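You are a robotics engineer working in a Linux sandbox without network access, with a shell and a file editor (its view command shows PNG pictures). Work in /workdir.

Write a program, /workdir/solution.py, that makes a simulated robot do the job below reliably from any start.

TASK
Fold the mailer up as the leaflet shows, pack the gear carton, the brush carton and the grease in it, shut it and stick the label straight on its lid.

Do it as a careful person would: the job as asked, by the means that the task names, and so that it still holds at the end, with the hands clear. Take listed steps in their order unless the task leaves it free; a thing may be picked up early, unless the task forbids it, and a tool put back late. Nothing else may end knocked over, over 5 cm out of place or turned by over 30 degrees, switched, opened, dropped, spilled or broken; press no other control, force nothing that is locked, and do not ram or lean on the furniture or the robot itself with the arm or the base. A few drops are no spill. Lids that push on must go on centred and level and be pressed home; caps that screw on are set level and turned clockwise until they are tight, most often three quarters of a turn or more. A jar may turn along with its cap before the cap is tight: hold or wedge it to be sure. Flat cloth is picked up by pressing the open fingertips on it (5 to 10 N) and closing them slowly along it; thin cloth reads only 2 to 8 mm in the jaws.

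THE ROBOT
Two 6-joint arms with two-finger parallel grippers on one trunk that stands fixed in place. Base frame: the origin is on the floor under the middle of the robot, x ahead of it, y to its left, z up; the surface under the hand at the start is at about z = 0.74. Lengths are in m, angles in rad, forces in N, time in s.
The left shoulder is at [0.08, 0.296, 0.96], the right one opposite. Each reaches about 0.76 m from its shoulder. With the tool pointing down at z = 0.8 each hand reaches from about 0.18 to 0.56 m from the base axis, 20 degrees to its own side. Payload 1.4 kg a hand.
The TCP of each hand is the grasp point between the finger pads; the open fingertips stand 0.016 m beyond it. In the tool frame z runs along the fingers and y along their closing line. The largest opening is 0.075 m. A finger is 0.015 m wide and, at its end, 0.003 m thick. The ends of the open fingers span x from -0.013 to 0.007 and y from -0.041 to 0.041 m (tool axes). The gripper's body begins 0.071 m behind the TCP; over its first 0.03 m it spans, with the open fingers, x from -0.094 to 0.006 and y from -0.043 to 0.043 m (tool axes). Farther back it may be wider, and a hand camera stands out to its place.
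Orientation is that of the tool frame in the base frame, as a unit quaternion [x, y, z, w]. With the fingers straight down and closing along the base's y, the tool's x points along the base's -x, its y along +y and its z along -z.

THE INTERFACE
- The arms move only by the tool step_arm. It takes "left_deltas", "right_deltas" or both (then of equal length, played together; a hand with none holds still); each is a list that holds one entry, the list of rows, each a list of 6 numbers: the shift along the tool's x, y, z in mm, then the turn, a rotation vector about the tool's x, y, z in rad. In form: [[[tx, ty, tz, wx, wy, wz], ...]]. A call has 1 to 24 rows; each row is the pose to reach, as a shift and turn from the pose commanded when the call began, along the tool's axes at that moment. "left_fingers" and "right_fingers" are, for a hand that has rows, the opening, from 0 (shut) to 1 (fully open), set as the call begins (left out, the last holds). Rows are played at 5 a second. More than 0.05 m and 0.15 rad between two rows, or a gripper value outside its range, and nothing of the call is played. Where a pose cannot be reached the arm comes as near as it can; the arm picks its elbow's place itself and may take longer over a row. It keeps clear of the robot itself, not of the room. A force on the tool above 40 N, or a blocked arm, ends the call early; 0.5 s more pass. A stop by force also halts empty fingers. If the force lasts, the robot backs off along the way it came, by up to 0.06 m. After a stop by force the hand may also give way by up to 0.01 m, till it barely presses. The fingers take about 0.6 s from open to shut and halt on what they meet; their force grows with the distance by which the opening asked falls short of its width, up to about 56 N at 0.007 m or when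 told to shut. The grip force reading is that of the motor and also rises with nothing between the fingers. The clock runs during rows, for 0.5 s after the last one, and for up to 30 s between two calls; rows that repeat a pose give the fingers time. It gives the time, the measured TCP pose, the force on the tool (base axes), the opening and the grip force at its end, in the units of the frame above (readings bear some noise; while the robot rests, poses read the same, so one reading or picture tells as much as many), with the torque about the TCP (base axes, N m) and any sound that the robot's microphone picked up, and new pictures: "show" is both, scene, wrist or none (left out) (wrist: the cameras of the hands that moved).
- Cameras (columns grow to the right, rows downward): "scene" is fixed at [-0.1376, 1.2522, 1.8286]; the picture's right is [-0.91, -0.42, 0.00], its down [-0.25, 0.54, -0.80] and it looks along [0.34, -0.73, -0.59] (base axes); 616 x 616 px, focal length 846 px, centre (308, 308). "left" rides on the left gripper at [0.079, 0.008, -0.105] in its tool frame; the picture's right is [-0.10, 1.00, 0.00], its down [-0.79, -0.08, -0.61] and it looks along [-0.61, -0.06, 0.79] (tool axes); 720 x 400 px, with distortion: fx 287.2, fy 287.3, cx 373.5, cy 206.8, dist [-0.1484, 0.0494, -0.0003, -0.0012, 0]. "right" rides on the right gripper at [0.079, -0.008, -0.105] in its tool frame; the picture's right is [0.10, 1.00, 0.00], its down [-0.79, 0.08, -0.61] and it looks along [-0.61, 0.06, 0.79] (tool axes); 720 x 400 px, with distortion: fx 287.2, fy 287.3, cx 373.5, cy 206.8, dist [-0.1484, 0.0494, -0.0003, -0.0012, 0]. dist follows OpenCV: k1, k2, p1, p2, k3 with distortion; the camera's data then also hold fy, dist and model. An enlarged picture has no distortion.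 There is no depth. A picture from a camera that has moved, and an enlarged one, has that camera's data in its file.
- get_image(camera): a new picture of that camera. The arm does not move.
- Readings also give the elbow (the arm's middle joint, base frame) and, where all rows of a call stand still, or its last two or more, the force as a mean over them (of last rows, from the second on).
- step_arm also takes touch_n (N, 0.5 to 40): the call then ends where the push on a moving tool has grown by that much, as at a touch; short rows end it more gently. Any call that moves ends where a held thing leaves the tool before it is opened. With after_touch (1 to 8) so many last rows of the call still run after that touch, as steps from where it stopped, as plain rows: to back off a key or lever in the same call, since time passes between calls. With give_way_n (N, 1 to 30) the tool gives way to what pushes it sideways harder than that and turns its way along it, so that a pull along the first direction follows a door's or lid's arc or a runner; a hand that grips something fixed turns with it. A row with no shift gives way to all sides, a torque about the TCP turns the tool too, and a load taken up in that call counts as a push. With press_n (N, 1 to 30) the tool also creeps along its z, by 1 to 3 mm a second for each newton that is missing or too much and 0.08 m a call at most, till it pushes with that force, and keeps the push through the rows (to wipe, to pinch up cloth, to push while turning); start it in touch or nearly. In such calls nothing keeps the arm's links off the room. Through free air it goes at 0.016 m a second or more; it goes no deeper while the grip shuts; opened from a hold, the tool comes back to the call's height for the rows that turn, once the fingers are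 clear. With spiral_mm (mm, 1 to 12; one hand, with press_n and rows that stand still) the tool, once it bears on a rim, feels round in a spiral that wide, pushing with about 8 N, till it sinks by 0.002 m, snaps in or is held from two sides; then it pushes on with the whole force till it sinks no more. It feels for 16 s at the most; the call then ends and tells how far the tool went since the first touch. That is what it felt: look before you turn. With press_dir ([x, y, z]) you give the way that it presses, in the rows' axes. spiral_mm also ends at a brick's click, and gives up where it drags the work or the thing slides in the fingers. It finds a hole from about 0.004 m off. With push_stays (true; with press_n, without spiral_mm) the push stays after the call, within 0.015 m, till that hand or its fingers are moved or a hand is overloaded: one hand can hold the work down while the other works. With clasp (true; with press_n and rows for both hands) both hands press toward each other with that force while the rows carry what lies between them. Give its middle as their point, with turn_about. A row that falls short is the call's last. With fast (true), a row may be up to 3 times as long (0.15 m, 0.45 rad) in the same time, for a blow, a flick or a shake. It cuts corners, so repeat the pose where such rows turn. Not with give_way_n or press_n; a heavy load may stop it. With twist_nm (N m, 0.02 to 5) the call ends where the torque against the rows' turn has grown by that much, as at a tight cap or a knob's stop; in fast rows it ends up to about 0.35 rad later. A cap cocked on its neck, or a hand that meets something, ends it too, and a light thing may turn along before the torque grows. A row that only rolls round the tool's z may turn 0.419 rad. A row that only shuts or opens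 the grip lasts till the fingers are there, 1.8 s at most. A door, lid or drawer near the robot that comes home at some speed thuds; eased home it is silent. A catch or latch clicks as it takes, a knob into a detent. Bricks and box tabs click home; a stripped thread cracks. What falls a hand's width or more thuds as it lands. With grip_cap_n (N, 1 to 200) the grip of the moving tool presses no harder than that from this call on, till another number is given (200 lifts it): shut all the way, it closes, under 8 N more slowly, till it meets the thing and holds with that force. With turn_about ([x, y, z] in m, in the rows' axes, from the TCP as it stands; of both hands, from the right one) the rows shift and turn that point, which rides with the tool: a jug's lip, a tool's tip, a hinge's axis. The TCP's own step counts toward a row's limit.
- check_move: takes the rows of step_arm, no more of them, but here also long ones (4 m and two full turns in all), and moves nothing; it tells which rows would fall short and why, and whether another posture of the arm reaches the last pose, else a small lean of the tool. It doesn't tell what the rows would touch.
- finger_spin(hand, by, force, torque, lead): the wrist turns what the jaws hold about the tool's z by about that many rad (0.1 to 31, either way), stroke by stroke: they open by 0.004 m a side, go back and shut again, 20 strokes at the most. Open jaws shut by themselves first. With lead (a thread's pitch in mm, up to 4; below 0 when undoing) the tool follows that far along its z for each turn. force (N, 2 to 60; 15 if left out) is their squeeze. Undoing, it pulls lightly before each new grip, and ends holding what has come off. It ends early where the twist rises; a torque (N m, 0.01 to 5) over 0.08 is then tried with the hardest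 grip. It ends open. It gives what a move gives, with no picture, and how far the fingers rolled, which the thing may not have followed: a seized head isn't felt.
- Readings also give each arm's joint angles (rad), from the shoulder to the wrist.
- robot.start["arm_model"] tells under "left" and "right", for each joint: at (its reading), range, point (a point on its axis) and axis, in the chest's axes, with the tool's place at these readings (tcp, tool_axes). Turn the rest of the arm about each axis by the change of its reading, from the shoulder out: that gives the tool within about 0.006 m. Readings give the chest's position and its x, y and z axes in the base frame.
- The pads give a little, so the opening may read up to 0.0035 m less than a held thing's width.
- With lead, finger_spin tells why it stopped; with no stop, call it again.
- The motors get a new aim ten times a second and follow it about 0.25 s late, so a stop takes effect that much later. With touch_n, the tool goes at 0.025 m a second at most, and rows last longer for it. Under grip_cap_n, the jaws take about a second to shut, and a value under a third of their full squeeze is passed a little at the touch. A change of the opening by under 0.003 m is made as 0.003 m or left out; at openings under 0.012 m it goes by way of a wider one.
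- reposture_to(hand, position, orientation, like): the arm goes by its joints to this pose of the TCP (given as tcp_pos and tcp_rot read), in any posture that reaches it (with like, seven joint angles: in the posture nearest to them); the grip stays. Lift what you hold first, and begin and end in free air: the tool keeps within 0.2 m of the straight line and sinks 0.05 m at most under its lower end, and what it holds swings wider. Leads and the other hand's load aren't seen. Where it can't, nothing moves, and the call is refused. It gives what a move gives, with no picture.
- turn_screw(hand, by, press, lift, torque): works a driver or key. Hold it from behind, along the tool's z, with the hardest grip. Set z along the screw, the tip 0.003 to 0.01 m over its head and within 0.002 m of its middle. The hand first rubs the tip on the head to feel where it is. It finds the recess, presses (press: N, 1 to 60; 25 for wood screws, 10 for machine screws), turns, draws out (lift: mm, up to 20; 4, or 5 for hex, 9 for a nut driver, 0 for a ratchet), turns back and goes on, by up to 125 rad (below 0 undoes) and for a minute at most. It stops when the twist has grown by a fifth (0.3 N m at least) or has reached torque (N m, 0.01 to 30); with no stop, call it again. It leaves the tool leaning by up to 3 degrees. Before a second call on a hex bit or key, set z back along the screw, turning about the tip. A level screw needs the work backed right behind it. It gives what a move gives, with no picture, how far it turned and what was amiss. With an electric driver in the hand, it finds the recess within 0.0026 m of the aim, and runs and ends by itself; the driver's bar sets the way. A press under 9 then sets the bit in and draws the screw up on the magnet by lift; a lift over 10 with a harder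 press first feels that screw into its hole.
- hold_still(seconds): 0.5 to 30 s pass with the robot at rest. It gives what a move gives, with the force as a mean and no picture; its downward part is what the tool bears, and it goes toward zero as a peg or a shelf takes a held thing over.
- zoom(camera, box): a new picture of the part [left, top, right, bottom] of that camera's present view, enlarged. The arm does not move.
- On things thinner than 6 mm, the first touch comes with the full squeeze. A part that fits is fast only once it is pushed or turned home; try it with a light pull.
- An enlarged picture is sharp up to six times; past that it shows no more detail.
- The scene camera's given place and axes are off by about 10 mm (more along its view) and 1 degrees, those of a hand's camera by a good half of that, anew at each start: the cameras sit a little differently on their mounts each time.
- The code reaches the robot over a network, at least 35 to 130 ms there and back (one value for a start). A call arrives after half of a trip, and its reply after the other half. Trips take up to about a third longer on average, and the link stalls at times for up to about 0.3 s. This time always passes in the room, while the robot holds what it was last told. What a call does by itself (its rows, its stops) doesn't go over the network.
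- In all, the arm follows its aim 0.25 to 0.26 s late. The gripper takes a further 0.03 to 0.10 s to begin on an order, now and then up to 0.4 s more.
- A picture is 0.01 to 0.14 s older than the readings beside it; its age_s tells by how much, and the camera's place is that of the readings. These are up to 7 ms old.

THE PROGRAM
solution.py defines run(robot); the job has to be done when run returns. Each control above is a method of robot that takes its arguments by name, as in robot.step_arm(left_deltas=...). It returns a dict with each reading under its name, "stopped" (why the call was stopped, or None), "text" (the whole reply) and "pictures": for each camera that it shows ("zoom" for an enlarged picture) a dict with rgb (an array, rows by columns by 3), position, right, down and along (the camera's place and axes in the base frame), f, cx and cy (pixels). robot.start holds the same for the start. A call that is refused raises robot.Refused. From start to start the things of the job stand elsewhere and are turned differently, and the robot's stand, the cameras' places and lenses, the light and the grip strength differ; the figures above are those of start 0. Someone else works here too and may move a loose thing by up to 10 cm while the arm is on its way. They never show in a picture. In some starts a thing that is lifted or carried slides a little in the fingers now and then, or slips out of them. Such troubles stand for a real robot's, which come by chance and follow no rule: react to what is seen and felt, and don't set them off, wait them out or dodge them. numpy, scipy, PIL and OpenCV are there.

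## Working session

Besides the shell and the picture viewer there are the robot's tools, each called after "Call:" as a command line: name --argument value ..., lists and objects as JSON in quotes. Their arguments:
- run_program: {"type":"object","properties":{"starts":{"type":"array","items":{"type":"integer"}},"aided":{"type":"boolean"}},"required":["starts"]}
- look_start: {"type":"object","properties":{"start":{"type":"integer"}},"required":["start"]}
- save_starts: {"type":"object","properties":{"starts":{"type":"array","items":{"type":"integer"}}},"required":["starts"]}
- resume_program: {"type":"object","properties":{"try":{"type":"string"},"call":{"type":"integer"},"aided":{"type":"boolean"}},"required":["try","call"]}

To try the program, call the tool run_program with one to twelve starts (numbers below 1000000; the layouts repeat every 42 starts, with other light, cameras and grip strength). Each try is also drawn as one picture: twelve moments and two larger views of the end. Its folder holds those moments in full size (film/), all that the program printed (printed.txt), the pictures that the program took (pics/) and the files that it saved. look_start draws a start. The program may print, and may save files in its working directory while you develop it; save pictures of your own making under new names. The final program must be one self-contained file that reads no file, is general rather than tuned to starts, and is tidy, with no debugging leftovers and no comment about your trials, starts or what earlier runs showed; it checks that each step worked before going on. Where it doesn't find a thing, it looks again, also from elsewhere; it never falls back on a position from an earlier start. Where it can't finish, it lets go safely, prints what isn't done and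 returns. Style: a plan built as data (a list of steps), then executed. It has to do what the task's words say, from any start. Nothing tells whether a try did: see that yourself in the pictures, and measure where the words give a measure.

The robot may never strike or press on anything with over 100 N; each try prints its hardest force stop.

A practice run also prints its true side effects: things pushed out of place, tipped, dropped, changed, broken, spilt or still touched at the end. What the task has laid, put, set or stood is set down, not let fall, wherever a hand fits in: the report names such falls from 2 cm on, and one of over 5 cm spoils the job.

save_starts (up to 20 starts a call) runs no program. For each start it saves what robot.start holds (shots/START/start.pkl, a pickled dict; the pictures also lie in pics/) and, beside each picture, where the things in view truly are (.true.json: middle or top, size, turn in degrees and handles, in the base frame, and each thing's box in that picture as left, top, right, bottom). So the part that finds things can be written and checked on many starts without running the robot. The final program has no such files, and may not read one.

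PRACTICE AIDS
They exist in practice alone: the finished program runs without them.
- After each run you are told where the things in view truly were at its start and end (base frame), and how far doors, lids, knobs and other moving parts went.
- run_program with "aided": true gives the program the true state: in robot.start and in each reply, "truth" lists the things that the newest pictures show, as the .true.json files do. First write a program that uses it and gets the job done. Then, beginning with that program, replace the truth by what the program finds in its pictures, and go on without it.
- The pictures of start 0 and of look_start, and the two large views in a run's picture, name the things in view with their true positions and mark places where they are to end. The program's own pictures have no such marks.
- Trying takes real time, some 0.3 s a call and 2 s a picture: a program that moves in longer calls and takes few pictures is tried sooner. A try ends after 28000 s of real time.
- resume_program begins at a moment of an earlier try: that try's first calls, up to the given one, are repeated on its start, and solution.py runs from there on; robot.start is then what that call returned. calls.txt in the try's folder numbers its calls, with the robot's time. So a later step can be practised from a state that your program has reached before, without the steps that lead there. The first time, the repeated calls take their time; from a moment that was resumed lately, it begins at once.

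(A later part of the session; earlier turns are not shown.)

View /workdir/v/m1.png

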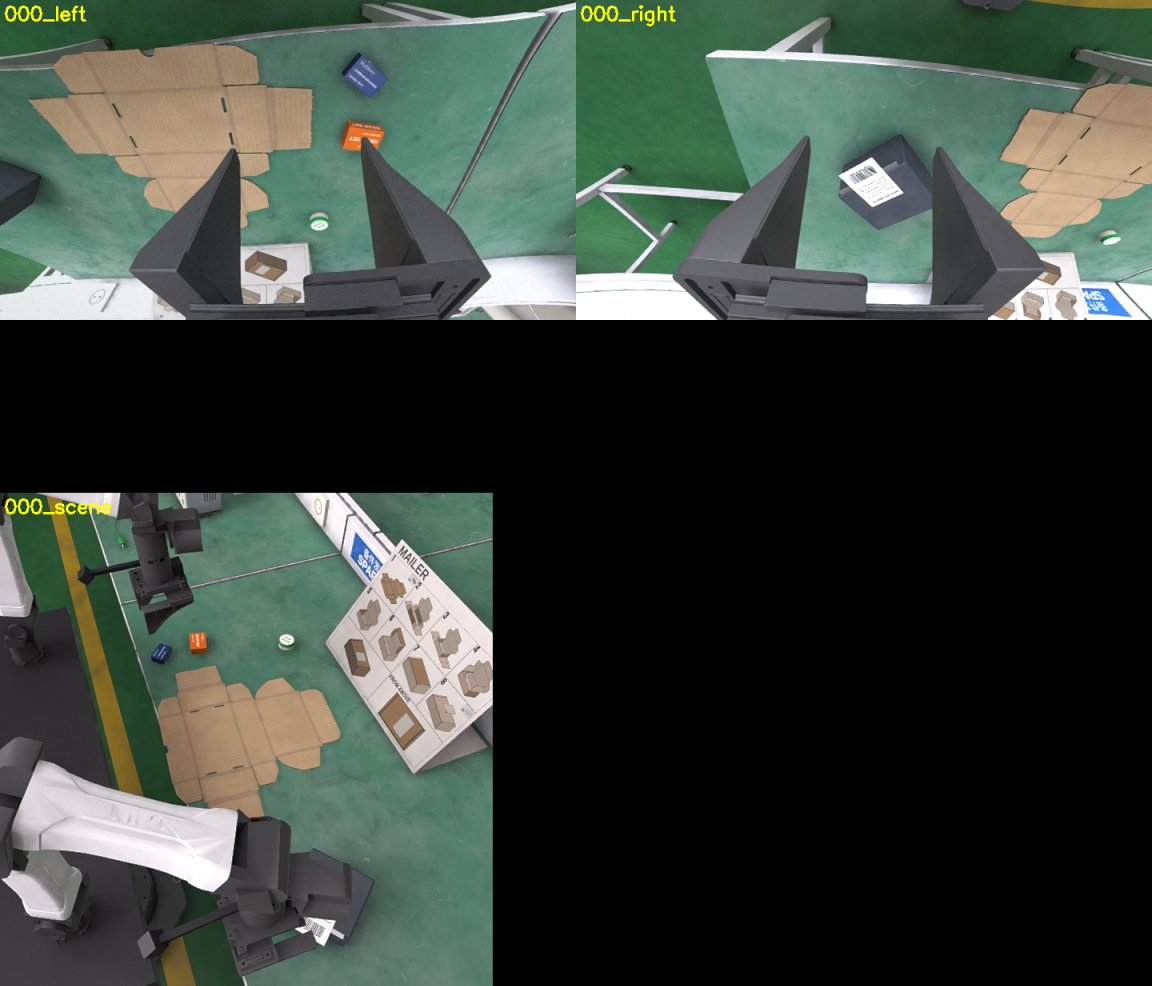

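```bash
cd /workdir && ls -la . src dev && cat src/a_math.py src/b_card.py
```

```text
.:
total 80
drwxr-xr-x 10 agent agent  4096 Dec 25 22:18 .
drwxr-xr-x 22 root  root   4096 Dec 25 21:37 ..
drwxr-xr-x  2 agent agent  4096 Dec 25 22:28 __pycache__
drwxr-xr-x  3 agent agent  4096 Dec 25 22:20 dev
drwxr-xr-x  2 agent agent  4096 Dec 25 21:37 pics
drwxr-xr-x 12 agent agent  4096 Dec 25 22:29 runs
drwxr-xr-x 50 agent agent  4096 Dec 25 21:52 shots
-rw-r--r--  1 agent agent 37969 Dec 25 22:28 solution.py
drwxr-xr-x  2 agent agent  4096 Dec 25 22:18 src
drwxr-xr-x  3 agent agent  4096 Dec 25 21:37 start0
drwxr-xr-x  2 agent agent  4096 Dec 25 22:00 v

dev:
total 380
drwxr-xr-x  3 agent agent   4096 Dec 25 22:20 .
drwxr-xr-x 10 agent agent   4096 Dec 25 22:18 ..
-rw-r--r--  1 agent agent   1510 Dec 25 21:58 base0.py
-rw-r--r--  1 agent agent   1808 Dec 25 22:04 bot1.py
-rwxr-xr-x  1 agent agent    219 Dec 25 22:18 build.sh
drwxr-xr-x  2 agent agent   4096 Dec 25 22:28 cache
-rw-r--r--  1 agent agent 276086 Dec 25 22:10 cal1.pkl
-rw-r--r--  1 agent agent   4699 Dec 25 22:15 calx.pkl
-rw-r--r--  1 agent agent   2321 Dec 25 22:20 dry.py
-rw-r--r--  1 agent agent   2088 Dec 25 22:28 e1.py
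-rw-r--r--  1 agent agent   1050 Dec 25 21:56 geo.py
-rw-r--r--  1 agent agent   2693 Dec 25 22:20 harness.py
-rw-r--r--  1 agent agent   1798 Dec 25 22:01 k0.py
-rw-r--r--  1 agent agent    300 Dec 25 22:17 lib.py
-rw-r--r--  1 agent agent   1664 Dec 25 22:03 lib0.py
-rw-r--r--  1 agent agent    815 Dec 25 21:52 mont.py
-rw-r--r--  1 agent agent   1311 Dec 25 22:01 outl.py
-rw-r--r--  1 agent agent   1202 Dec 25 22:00 rect.py
-rw-r--r--  1 agent agent    575 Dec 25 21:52 survey.py
-rw-r--r--  1 agent agent    642 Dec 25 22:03 t1.py
-rw-r--r--  1 agent agent   1347 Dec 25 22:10 t2.py
-rw-r--r--  1 agent agent   5100 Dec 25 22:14 t3.py
-rw-r--r--  1 agent agent    540 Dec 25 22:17 t4.py
-rw-r--r--  1 agent agent   1569 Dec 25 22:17 truth.py
-rw-r--r--  1 agent agent   4753 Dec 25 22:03 vis0.py

src:
total 48
drwxr-xr-x  2 agent agent  4096 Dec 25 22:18 .
drwxr-xr-x 10 agent agent  4096 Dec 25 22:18 ..
-rw-r--r--  1 agent agent  3384 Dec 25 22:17 a_math.py
-rw-r--r--  1 agent agent  4641 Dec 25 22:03 b_card.py
-rw-r--r--  1 agent agent  7738 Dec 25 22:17 c_view.py
-rw-r--r--  1 agent agent 11295 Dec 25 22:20 d_arm.py
-rw-r--r--  1 agent agent  4561 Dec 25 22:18 e_calib.py
import time

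import cv2
import numpy as np
from scipy.spatial.transform import Rotation

MM = 1e-3
HANDS = ("left", "right")
UP = np.array([0.0, 0.0, 1.0])
BENCH = 0.74


# ---------------------------------------------------------------- poses

def turn(vector):
    """Rotation matrix of a rotation vector."""
    return cv2.Rodrigues(np.asarray(vector, float))[0]


def rotvec(matrix):
    return Rotation.from_matrix(matrix).as_rotvec()


def pose(position=(0, 0, 0), rotation=None):
    out = np.eye(4)
    out[:3, 3] = position
    if rotation is not None:
        out[:3, :3] = rotation
    return out


def inverse(frame):
    return pose(-frame[:3, :3].T @ frame[:3, 3], frame[:3, :3].T)


def apply(frame, points):
    return np.asarray(points, float) @ frame[:3, :3].T + frame[:3, 3]


def nudge(six):
    """Pose made of a shift and a rotation vector."""
    return pose(six[:3], turn(six[3:]))


def twist(frame):
    return np.r_[frame[:3, 3], rotvec(frame[:3, :3])]


def hinge(point, axis, angle):
    rotation = turn(np.asarray(axis, float) * angle)
    return pose(point - rotation @ point, rotation)


def blend(a, b, share):
    step = rotvec(a[:3, :3].T @ b[:3, :3])
    return pose(a[:3, 3] + share * (b[:3, 3] - a[:3, 3]), a[:3, :3] @ turn(step * share))


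def unit(vector):
    vector = np.asarray(vector, float)
    return vector / np.linalg.norm(vector, axis=-1, keepdims=True)


def flat_pose(x, y, yaw, z=0.0):
    return pose([x, y, z], turn(UP * yaw))


def heading(frame):
    return np.arctan2(frame[1, 0], frame[0, 0])


def wrap(angle, period=2 * np.pi):
    return (angle + period / 2) % period - period / 2


class Chain:
    """Kinematics of one arm in the base frame."""

    def __init__(self, model, chest):
        self.used = [k for k, axis in enumerate(model["axis"]) if np.any(axis)]
        self.axis = unit(np.array(model["axis"])[self.used] @ chest[:3, :3].T)
        self.point = apply(chest, np.array(model["point"])[self.used])
        self.at = np.array(model["at"])[self.used]
        self.low, self.high = np.array(model["range"])[self.used].T
        u, _, vt = np.linalg.svd(np.array(model["tool_axes"]).T)
        self.tool = chest @ pose(model["tcp"], u @ vt)

    def forward(self, q):
        """Tool pose, and a point on and the direction of each joint's axis."""
        frame, points, axes = np.eye(4), [], []
        for point, axis, angle in zip(self.point, self.axis, q - self.at):
            points.append(apply(frame, point))
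            axes.append(frame[:3, :3] @ axis)
            frame = frame @ hinge(point, axis, angle)
        return frame @ self.tool, np.array(points), np.array(axes)

    def solve(self, target, q):
        """Joint angles near q for a tool pose, and their distance from the joints' ends."""
        q = np.array(q, float)
        for _ in range(40):
            tool, points, axes = self.forward(q)
            error = np.r_[target[:3, 3] - tool[:3, 3], 0.2 * rotvec(target[:3, :3] @ tool[:3, :3].T)]
            if np.linalg.norm(error) < 2e-5:
                return q, min((q - self.low).min(), (self.high - q).min())
            jacobian = np.vstack([np.cross(axes, tool[:3, 3] - points).T, 0.2 * axes.T])
            step = np.linalg.solve(jacobian.T @ jacobian + 1e-5 * np.eye(6), jacobian.T @ error)
            q += step * min(1.0, 0.4 / np.abs(step).max())
        return q, -1.0


# ---------------------------------------------------------------- the mailer's cutting pattern
# Box frame: x to the box's right, y from its front to its back, z up, origin in the middle of the floor panel.

CARD = 2.8 * MM
HALF_LENGTH, HALF_DEPTH, WALL = 93.2, 56.5, 58.0


def _mirror(points, sx=1, sy=1):
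    points = [(sx * x, sy * y) for x, y in points]
    return points if sx * sy > 0 else points[::-1]


def _symmetric(right_half):
    return right_half + _mirror(right_half, sx=-1)


def _pattern():
    """name: (parent, point on the crease, crease axis, outline), in mm, outlines anticlockwise."""
    notch = [(9.3 * np.sin(a), -113.9 + 9.3 * np.cos(a)) for a in np.linspace(0.15, np.pi / 2, 5)]
    ear = [(90, 59.4), (136.8, 59.4), (141, 63.6), (141, 96.4), (116.6, 110.3), (90, 112)]
    outer = [(93.2, -56.5), (97.5, -57.5), (151.3, -57.5), (151.3, 57.5), (97.5, 57.5), (93.2, 56.5)]
    top = [(151.3, -53.5), (158.1, -53.2), (158.1, 53.2), (151.3, 53.5)]
    tabs = [(212.3, -50.5), (212.3, -40.2), (215.2, -38.5), (215.2, -20.5), (212.3, -18.6)]
    inner = [(158.1, -53.2)] + tabs + _mirror(tabs, sy=-1) + [(158.1, 53.2)]
    wing = [(82.2, 117.1), (89.2, 118.2), (97.9, 122), (106.3, 128.4), (114.5, 137.8), (122.6, 149.2),
            (130.5, 163.1), (130.5, 199.9), (82.2, 217.3)]
    tuck = [(77.2, 224.2), (77.2, 253.2), (75.8, 261.9), (70.8, 269.4), (63.7, 274.1), (54.5, 275.5)]
    panels = {
        "floor": (None, None, None, _symmetric([(93.2, -56.5), (93.2, 56.5)])),
        "front": ("floor", (0, -56.5), (-1, 0), _symmetric(notch + [(90, -113.9), (90, -56.5)])),
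        "back": ("floor", (0, 56.5), (1, 0), _symmetric([(90, 56.5), (90, 114.5)])),
        "lid": ("back", (0, 114.5), (1, 0), _symmetric([(82.2, 114.5), (82.2, 224.2)])),
        "tuck": ("lid", (0, 224.2), (1, 0), _symmetric(tuck)),
    }
    for s, side in ((1, "right"), (-1, "left")):
        axis = (0, -s)
        panels[side + " front ear"] = ("front", (90 * s, 0), axis, _mirror(ear, s, -1))
        panels[side + " back ear"] = ("back", (90 * s, 0), axis, _mirror(ear, s))
        panels[side + " outer"] = ("floor", (93.2 * s, 0), axis, _mirror(outer, s))
        panels[side + " top"] = (side + " outer", (151.3 * s, 0), axis, _mirror(top, s))
        panels[side + " inner"] = (side + " top", (158.1 * s, 0), axis, _mirror(inner, s))
        panels[side + " wing"] = ("lid", (82.2 * s, 0), axis, _mirror(wing, s))
    return panels


PANELS = _pattern()
CREASES = [name for name in PANELS if name != "floor"]
SLOTS = [_mirror([(83.8, 17.8), (88.3, 17.8), (88.3, 41.3), (83.8, 41.3)], sx, sy)
         for sx in (1, -1) for sy in (1, -1)]


def panel_frames(angles):
    """For crease angles in degrees: each panel's map from the flat pattern to the box frame."""
    frames = {"floor": np.eye(4)}
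    for name in CREASES:
        parent, point, axis, _ = PANELS[name]
        fold = hinge(np.r_[point, 0] * MM, np.r_[axis, 0], np.radians(angles.get(name, 0.0)))
        frames[name] = frames[parent] @ fold
    return frames


def _inside(outline, points):
    """Which of these 2-D points lie within the polygon."""
    a = np.asarray(outline, float)
    b = np.roll(a, -1, 0)
    x, y = points[:, :1], points[:, 1:2]
    rise = np.where(b[:, 1] == a[:, 1], 1e-9, b[:, 1] - a[:, 1])
    crossing = ((a[:, 1] > y) != (b[:, 1] > y)) & (x < a[:, 0] + (y - a[:, 1]) * (b[:, 0] - a[:, 0]) / rise)
    return crossing.sum(1) % 2 == 1


def _edge_samples(outline, spacing):
    """Points along a polygon and their outward normals."""
    a = np.asarray(outline, float)
    points, normals = [], []
    for p, q in zip(a, np.roll(a, -1, 0)):
        count = int(np.linalg.norm(q - p) / spacing)
        for k in range(count):
            points.append(p + (q - p) * (k + 0.5) / count)
            normals.append(unit([q[1] - p[1], p[0] - q[0]]))
    return np.reshape(points, (-1, 2)), np.reshape(normals, (-1, 2))


def _blank_rim(spacing=4.0):
    """The flat blank's free edges, slots included, on its upper face."""
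    points, normals = [], []
    for *_, outline in PANELS.values():
        p, n = _edge_samples(outline, spacing)
        free = ~np.any([_inside(other[3], p + gap * n) for other in PANELS.values() for gap in (1, 4, 7)], 0)
        points.append(p[free])
        normals.append(n[free])
    for slot in SLOTS:
        p, n = _edge_samples(slot, spacing)
        points.append(p)
        normals.append(-n)
    points, normals = np.vstack(points), np.vstack(normals)
    return np.c_[points * MM, np.full(len(points), CARD / 2)], np.c_[normals, np.zeros(len(points))]


RIM_POINTS, RIM_NORMALS = _blank_rim()
```

```bash
cd /workdir && cat src/c_view.py src/d_arm.py
```

```text
# ---------------------------------------------------------------- pictures

class View:
    """One picture with its lens; frame is the camera's pose (x right, y down, z along)."""

    def __init__(self, picture):
        self.rgb = np.asarray(picture["rgb"])
        self.f = np.array([picture["f"], picture.get("fy", picture["f"])], float)
        self.centre = np.array([picture["cx"], picture["cy"]], float) - 0.5
        self.dist = np.asarray(picture.get("dist", np.zeros(5)), float)
        u, _, vt = np.linalg.svd(np.array([picture["right"], picture["down"], picture["along"]]).T)
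        self.frame = pose(picture["position"], u @ vt)
        self.smooth = cv2.GaussianBlur(self.rgb.astype(np.float32), (0, 0), 0.6)

    def pixels(self, local):
        """Pixels of points given in the camera's axes; nan where the lens can't see them."""
        xy = local[..., :2] / np.maximum(local[..., 2:], 1e-3)
        x, y = xy[..., 0], xy[..., 1]
        r2 = x * x + y * y
        k1, k2, p1, p2, k3 = self.dist
        gain = 1 + r2 * (k1 + r2 * (k2 + r2 * k3))
        bent = np.stack([x * gain + 2 * p1 * x * y + p2 * (r2 + 2 * x * x),
                         y * gain + 2 * p2 * x * y + p1 * (r2 + 2 * y * y)], -1)
        return np.where((local[..., 2:] > 0.02) & (r2[..., None] < 4), bent * self.f + self.centre, np.nan)

    def project(self, points, frame=None):
        return self.pixels(apply(inverse(self.frame if frame is None else frame), points))

    def rays(self, pixels):
        """Directions of these pixels in the camera's axes."""
        lens = np.array([[self.f[0], 0, self.centre[0]], [0, self.f[1], self.centre[1]], [0, 0, 1]])
        stop = (cv2.TERM_CRITERIA_COUNT, 30, 0)
        xy = cv2.undistortPointsIter(np.reshape(pixels, (-1, 1, 2)).astype(float), lens, self.dist, None, None, stop)
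        return np.c_[xy.reshape(-1, 2), np.ones(len(xy))]

    def holds(self, pixels, margin=2):
        rows, columns = self.rgb.shape[:2]
        u, v = np.nan_to_num(pixels[..., 0], nan=-99), np.nan_to_num(pixels[..., 1], nan=-99)
        return (u > margin) & (u < columns - 1 - margin) & (v > margin) & (v < rows - 1 - margin)

    def colours(self, pixels):
        """Colours at a 2-D array of pixels."""
        grid = np.nan_to_num(pixels, nan=-99).astype(np.float32)
        return cv2.remap(self.smooth, grid[..., 0], grid[..., 1], cv2.INTER_LINEAR)


def is_card(rgb):
    r, g, b = np.moveaxis(rgb, -1, 0)
    return (r > 1.03 * g) & (r < 1.6 * g) & (g > 1.08 * b) & (r > 1.22 * b) & (r < 2.6 * b) & (r > 45)


def is_bench(rgb):
    r, g, b = np.moveaxis(rgb, -1, 0)
    return (g > 1.12 * r) & (g > 0.98 * b)


def find_rim(view, frame, reach):
    """Matches of the flat blank's rim for a camera pose in the box frame: points, image normals, found pixels."""
    at = view.project(RIM_POINTS, frame)
    tangent = view.project(RIM_POINTS + np.cross(UP, RIM_NORMALS) * MM, frame) - at
    seen = view.holds(at, 4) & np.isfinite(tangent).all(1)
    if seen.sum() < 10:
        return np.zeros((0, 3)), np.zeros((0, 2)), np.zeros((0, 2))
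    at, tangent = at[seen], unit(tangent[seen])
    normal = np.c_[-tangent[:, 1], tangent[:, 0]]
    steps = np.arange(-reach - 3, reach + 3.01, 0.5)
    strip = view.colours(at[:, None] + steps[None, :, None] * normal[:, None])
    red = strip[..., 0]
    drop = np.zeros_like(red)
    drop[:, 1:-1] = red[:, :-2] - red[:, 2:]
    card, bench = is_card(strip), is_bench(strip)
    fits = np.zeros_like(card)
    fits[:, 6:-6] = card[:, 2:-10] & (bench[:, 10:-2] | bench[:, 12:] | bench[:, 8:-4])
    score = drop * fits * (1 - 0.5 * np.abs(steps) / (reach + 3))
    best = score.argmax(1).clip(1, len(steps) - 2)
    k = np.arange(len(at))
    before, peak, after = drop[k, best - 1], drop[k, best], drop[k, best + 1]
    good = (score[k, best] > 5) & (peak >= before) & (peak >= after)
    offset = steps[best] + 0.25 * (before - after) / np.minimum(before - 2 * peak + after, -1e-3)
    return RIM_POINTS[seen][good], normal[good], (at + offset[:, None] * normal)[good]


def fit_camera(view, frame, reaches=(8, 4, 2, 2)):
    """The camera's pose in the box frame from the flat blank's rim: pose, covariance, quality."""
    for reach in reaches:
        points, normal, found = find_rim(view, frame, reach)
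        if len(points) < 30:
            return frame, None, 0.0
        for _ in range(4):
            def misfit(six):
                return np.nan_to_num(((view.project(points, frame @ nudge(six)) - found) * normal).sum(1))
            r = misfit(np.zeros(6))
            jacobian = np.stack([(misfit(e * 1e-5) - r) / 1e-5 for e in np.eye(6)], 1)
            weighted = jacobian.T / (1 + (r / max(reach / 4, 0.4)) ** 2) / 0.4 ** 2
            damping = np.diag([1e4] * 3 + [1e3] * 3) * reach ** 2
            frame = frame @ nudge(-np.linalg.solve(weighted @ jacobian + damping, weighted @ r))
    return frame, np.linalg.inv(weighted @ jacobian + np.eye(6)), float((np.abs(r) < 0.6).sum())


def top_view(view, frame, z, origin, shape, cell):
    """The picture laid on the level plane at height z; rows run along y, columns along x."""
    rows, columns = np.indices(shape)
    points = np.stack([origin[0] + columns * cell, origin[1] + rows * cell, np.full(shape, z)], -1)
    at = view.project(points, frame)
    return view.colours(at), view.holds(at)


def search_blank(view, frame, keep=3):
    """Likely poses of the flat blank on the bench, best first."""
    cell, half = 0.008, 42
    origin = np.array([-0.25, -0.75])
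    rgb, seen = top_view(view, frame, BENCH, origin, (190, 160), cell)
    card, bench = (is_card(rgb) & seen).astype(np.float32), (is_bench(rgb) & seen).astype(np.float32)
    found = []
    for yaw in np.radians(np.arange(0, 360, 5)):
        shape = np.zeros((2 * half + 1,) * 2, np.uint8)
        for *_, outline in PANELS.values():
            corners = np.array(outline) * MM @ turn(UP * yaw)[:2, :2].T / cell + half
            cv2.fillPoly(shape, [np.round(corners * 16).astype(np.int32)], 1, shift=4)
        ring = cv2.dilate(shape, np.ones((7, 7), np.uint8)) - shape
        score = cv2.matchTemplate(card - bench, shape - ring.astype(np.float32), cv2.TM_CCORR)
        _, top, _, (column, row) = cv2.minMaxLoc(score)
        found.append((top, yaw, origin + (np.array([column, row]) + half) * cell))
    chosen = []
    for top, yaw, place in sorted(found, key=lambda f: -f[0]):
        if top > 300 and all(abs(wrap(yaw - heading(other))) > 0.15 for other in chosen):
            chosen.append(flat_pose(*place, yaw, BENCH + CARD / 2))
    return chosen[:keep]


def lock_on_blank(view, frame, blank=None):
    """Camera pose in the box frame, from a guess of the blank's pose or else by search; None if it isn't seen."""
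    best = (None, None, 0.0)
    if blank is not None:
        best = fit_camera(view, inverse(blank) @ frame, (12, 8, 4, 2, 2))
    if not rim_agrees(view, *best):
        for guess in search_blank(view, frame):
            fit = fit_camera(view, inverse(guess) @ frame, (20, 15, 12, 8, 4, 2, 2))
            best = max(best, fit, key=lambda f: f[2])
    return best[:2] if rim_agrees(view, *best) else None


def rim_agrees(view, frame, covariance, quality):
    """Whether a fit explains nearly all of the rim that is in the open."""
    if covariance is None or quality < 70:
        return False
    inner = view.project(RIM_POINTS - 0.004 * RIM_NORMALS, frame)
    outer = view.project(RIM_POINTS + 0.004 * RIM_NORMALS, frame)
    seen = view.holds(inner) & view.holds(outer)
    inner, outer = view.colours(inner[None])[0], view.colours(outer[None])[0]
    return quality > 0.6 * (seen & (is_card(inner) | is_bench(inner)) & (is_card(outer) | is_bench(outer))).sum()


# ---------------------------------------------------------------- the arms and their errors
# The motors' readings miss the real hand by millimetres and degrees. Each arm gets a model of that:
# joint offsets, sag, small shifts of each joint's axis and of the camera, fitted to pictures of the blank.

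TIP = pose([-0.001, 0, 0.016])
DEG = np.pi / 180
ERROR_MEAN = np.r_[np.zeros(6), np.array([0, 0.03, 0.015, 0.28, 0.46, 0]) * DEG,
                   0, 0, -0.002, 0, -0.85 * DEG, 0, np.zeros(36)]
ERROR_SPREAD = np.r_[0.01, 0.01, 0.012, 0.06, 0.035, 0.045, np.array([1e-3, 0.02, 0.02, 0.06, 0.08, 1e-3]) * DEG,
                     0.014, 0.005, 0.003, 0.004, 0.005, 0.01,
                     np.ravel([[shift * MM] * 3 + [6e-4] * 3 for shift in (0.3, 1.8, 2.2, 0.5, 0.6)]),
                     [0.0045] * 3, [0.004] * 3]
PLAY = np.array([0, 0, 0, 0.1, 0.07, 0]) * DEG


class Failed(Exception):
    """A step did not work out."""


class Arm:
    def __init__(self, name, start):
        self.name = name
        self.side = 1 if name == "left" else -1
        chest = pose(start["chest position"], turn(rotvec(np.array(start["chest axes"]).T)))
        self.chain = Chain(start["arm_model"][name], chest)
        self.real = Chain(start["arm_model"][name], chest)
        self.take_reading(start)
        self.mount = inverse(self.read) @ View(start["pictures"][name]).frame
        self.set_errors(ERROR_MEAN.copy())
        self.opening = 1.0
        self.resync()

    def take_reading(self, reply):
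        rotation = Rotation.from_quat(reply[self.name + "_tcp_rot"]).as_matrix()
        self.read = pose(reply[self.name + "_tcp_pos"], rotation)
        self.q = self.chain.solve(self.read, np.array(reply[self.name + "_joint angles"])[self.chain.used])[0]
        self.force = np.array(reply[self.name + "_force"])
        self.width = reply[self.name + "_gripper_width"]

    def resync(self):
        """Take the present pose for the commanded one."""
        self.command, self.q_command, self.aim = self.read, self.q, self.tip

    def set_errors(self, errors):
        self.errors = errors
        frame = np.eye(4)
        for k, (point, axis) in enumerate(zip(self.chain.point, self.chain.axis)):
            frame = frame @ pose(point) @ nudge(errors[12 + 6 * k:18 + 6 * k]) @ pose(-point)
            self.real.point[k], self.real.axis[k] = apply(frame, point), frame[:3, :3] @ axis
            frame = frame @ hinge(point, axis, errors[k])
        self.real.tool = frame @ self.chain.tool @ TIP
        self.camera = inverse(TIP) @ self.mount @ nudge(errors[-6:])

    def weight_torques(self, q):
        tool, points, axes = self.chain.forward(q)
        centres = [(points[k] + points[k + 1]) / 2 for k in (1, 2, 3)] + [points[5], apply(tool, [-0.04, 0, -0.1])]
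        torques = np.zeros(6)
        for k, (centre, mass) in enumerate(zip(centres, (1.2, 1.0, 0.45, 0.4, 0.7)), 2):
            lever = centre - points[:k]
            torques[:k] -= 9.81 * mass * (axes[:k, 0] * lever[:, 1] - axes[:k, 1] * lever[:, 0])
        return torques

    def sag(self, q):
        torques = self.weight_torques(q)
        return self.errors[6:12] * torques + PLAY * np.tanh(torques / 0.05)

    def tip_at(self, q):
        """Real pose of the fingertips' middle for these joint readings."""
        return self.real.forward(q + self.sag(q))[0]

    @property
    def tip(self):
        return self.tip_at(self.q)

    def joints_for(self, tip, near):
        """Joint readings that bring the real fingertips to this pose, and their margin to the joints' ends."""
        q, margin = self.real.solve(tip, near)
        return q - self.sag(q), margin

    def camera_model(self, q):
        """The real camera pose, with its derivatives (in its own axes) by the errors and by the joints."""
        tip, points, axes = self.real.forward(q + self.sag(q))
        frame = tip @ self.camera
        back, lever = frame[:3, :3].T, frame[:3, 3] - points
        joints = np.vstack([back @ np.cross(axes, lever).T, back @ axes.T])
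        columns = [joints, joints * self.weight_torques(q)]
        link = np.eye(3)
        for k in range(6):
            columns.append(np.block([[back @ link, back @ np.cross(link.T, lever[k]).T],
                                     [np.zeros((3, 3)), back @ link]]))
            link = turn(axes[k] * (q[k] - self.chain.at[k] + self.errors[k])) @ link
        return frame, np.hstack(columns + [np.eye(6)]), joints


class Survey:
    """Fits both arms' errors, the scene camera's pose and the blank's places to all sightings of the flat blank."""

    def __init__(self, arms, scene_frame):
        self.arms, self.given = arms, scene_frame
        self.scene_error = np.zeros(6)
        self.places, self.sightings = [], []

    @property
    def scene(self):
        return self.given @ nudge(self.scene_error)

    def blank(self, index=-1):
        return flat_pose(*self.places[index], BENCH + CARD / 2)

    def new_place(self, frame):
        self.places.append(np.r_[frame[:2, 3], heading(frame)])

    def add(self, camera, in_box, covariance):
        q = self.arms[camera].q.copy() if camera in HANDS else None
        self.sightings.append((camera, q, len(self.places) - 1, in_box, covariance))

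    def solve(self, rounds=3):
        n = len(ERROR_MEAN)
        slots = {"left": slice(0, n), "right": slice(n, 2 * n), "scene": slice(2 * n, 2 * n + 6)}
        spread = np.r_[ERROR_SPREAD, ERROR_SPREAD, [0.01] * 3, [0.012] * 3, np.ones(3 * len(self.places))]
        for _ in range(rounds):
            x = np.r_[self.arms["left"].errors, self.arms["right"].errors, self.scene_error, np.ravel(self.places)]
            normal = np.diag(spread ** -2)
            pull = normal @ (np.r_[ERROR_MEAN, ERROR_MEAN, np.zeros(6), np.ravel(self.places)] - x)
            for camera, q, place, in_box, covariance in self.sightings:
                jacobian = np.zeros((6, len(x)))
                noise = covariance + np.diag([3e-4] * 3 + [6e-4] * 3) ** 2
                if camera == "scene":
                    frame, jacobian[:, slots[camera]] = self.scene, np.eye(6)
                else:
                    frame, jacobian[:, slots[camera]], joints = self.arms[camera].camera_model(q)
                    noise = noise + (joints * (np.array([1.6, 0.4, 0.1, 0.7, 0.4, 0.3]) * 1e-3) ** 2) @ joints.T
                blank, back = self.blank(place), frame[:3, :3].T
                first = 2 * n + 6 + 3 * place
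                jacobian[:3, first:first + 2] = -back[:, :2]
                jacobian[:, first + 2] = -np.r_[back @ np.cross(UP, frame[:3, 3] - blank[:3, 3]), back @ UP]
                error = twist(inverse(frame) @ blank @ in_box)
                weight = np.linalg.inv(noise)
                if len(self.sightings) > 8 and np.linalg.norm(error[:3]) < 0.015:
                    weight /= 1 + error @ weight @ error / 40
                normal += jacobian.T @ weight @ jacobian
                pull += jacobian.T @ weight @ error
            x += np.linalg.solve(normal, pull)
            for name in HANDS:
                self.arms[name].set_errors(x[slots[name]])
            self.scene_error, self.places = x[slots["scene"]], list(x[2 * n + 6:].reshape(-1, 3))
        self.covariance = np.linalg.inv(normal)
        for arm in self.arms.values():
            arm.aim = arm.tip_at(arm.q_command)


def tool_axes(facing, lean=0.0, towards=0.0):
    """Fingers down with the camera looking to the heading facing, then the tips leant out to a heading (degrees)."""
    upright = turn(UP * facing * DEG) @ np.diag([-1.0, 1.0, -1.0])
    return turn(np.array([np.sin(towards * DEG), -np.cos(towards * DEG), 0]) * lean * DEG) @ upright


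class Rig:
    """The robot, driven by real fingertip poses."""

    def __init__(self, robot):
        self.robot = robot
        self.arms = {name: Arm(name, robot.start) for name in HANDS}
        self.reply = robot.start

    def note(self, reply):
        self.reply = reply
        for arm in self.arms.values():
            arm.take_reading(reply)
        return reply

    def look(self, camera):
        return View(self.robot.get_image(camera=camera)["pictures"][camera])

    def zoom(self, camera, box):
        return View(self.robot.zoom(camera=camera, box=[int(v) for v in box])["pictures"]["zoom"])

    def rows(self, paths, pace):
        """Each hand's poses and joints, row by row; raises Failed where a row can't be reached."""
        last = {name: self.arms[name].aim for name in paths}
        joints = {name: self.arms[name].q_command for name in paths}
        rows = []
        for k in range(max(len(path) for path in paths.values())):
            goal = {name: path[min(k, len(path) - 1)] for name, path in paths.items()}
            steps = [twist(inverse(last[name]) @ goal[name]) for name in paths]
            count = max(max(np.linalg.norm(s[:3]) / pace, np.linalg.norm(s[3:]) / min(0.12, 8 * pace)) for s in steps)
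            count = max(1, int(np.ceil(count - 0.05)))
            for share in np.arange(1, count + 1) / count:
                for name in paths:
                    joints[name], margin = self.arms[name].joints_for(blend(last[name], goal[name], share), joints[name])
                    if margin < 0.03:
                        raise Failed(f"the {name} hand can't reach {np.round(goal[name][:3, 3], 3)}")
                rows.append(dict(joints))
            last = goal
        return rows

    def move(self, paths, pace=0.03, fingers=None, rest=1, **options):
        """Follow lists of fingertip poses at pace metres a row; fingers gives openings in metres."""
        paths = {name: [path] if isinstance(path, np.ndarray) else list(path) for name, path in paths.items()}
        rows = self.rows(paths, pace)
        rows += [rows[-1]] * rest
        for name, width in (fingers or {}).items():
            self.arms[name].opening = options[name + "_fingers"] = float(np.clip(width / 0.075, 0, 1))
        size = int(np.ceil(len(rows) / np.ceil(len(rows) / 24)))
        for first in range(0, len(rows), size):
            for name in paths:
                arm = self.arms[name]
                commands = [arm.chain.forward(row[name])[0] for row in rows[first:first + size]]
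                deltas = [twist(inverse(arm.command) @ command) / [MM, MM, MM, 1, 1, 1] for command in commands]
                options[name + "_deltas"] = [np.round(deltas, 5).tolist()]
                arm.command, arm.q_command = commands[-1], rows[first:first + size][-1][name]
                arm.aim = arm.tip_at(arm.q_command)
            reply = self.note(self.robot.step_arm(**options))
            if reply["stopped"] or "out of reach" in reply["text"]:
                for name in paths:
                    self.arms[name].resync()
                raise Failed(reply["stopped"] or "a hand fell short of its path")
        return reply

    def settle(self, name, target, within=0.7 * MM, tries=4):
        """Bring a free hand onto the target in spite of the joints' friction."""
        arm = self.arms[name]
        for _ in range(tries):
            miss = target[:3, 3] - arm.tip[:3, 3]
            if np.linalg.norm(miss) < within:
                break
            self.move({name: pose(arm.aim[:3, 3] + miss, target[:3, :3])}, 0.004)
```

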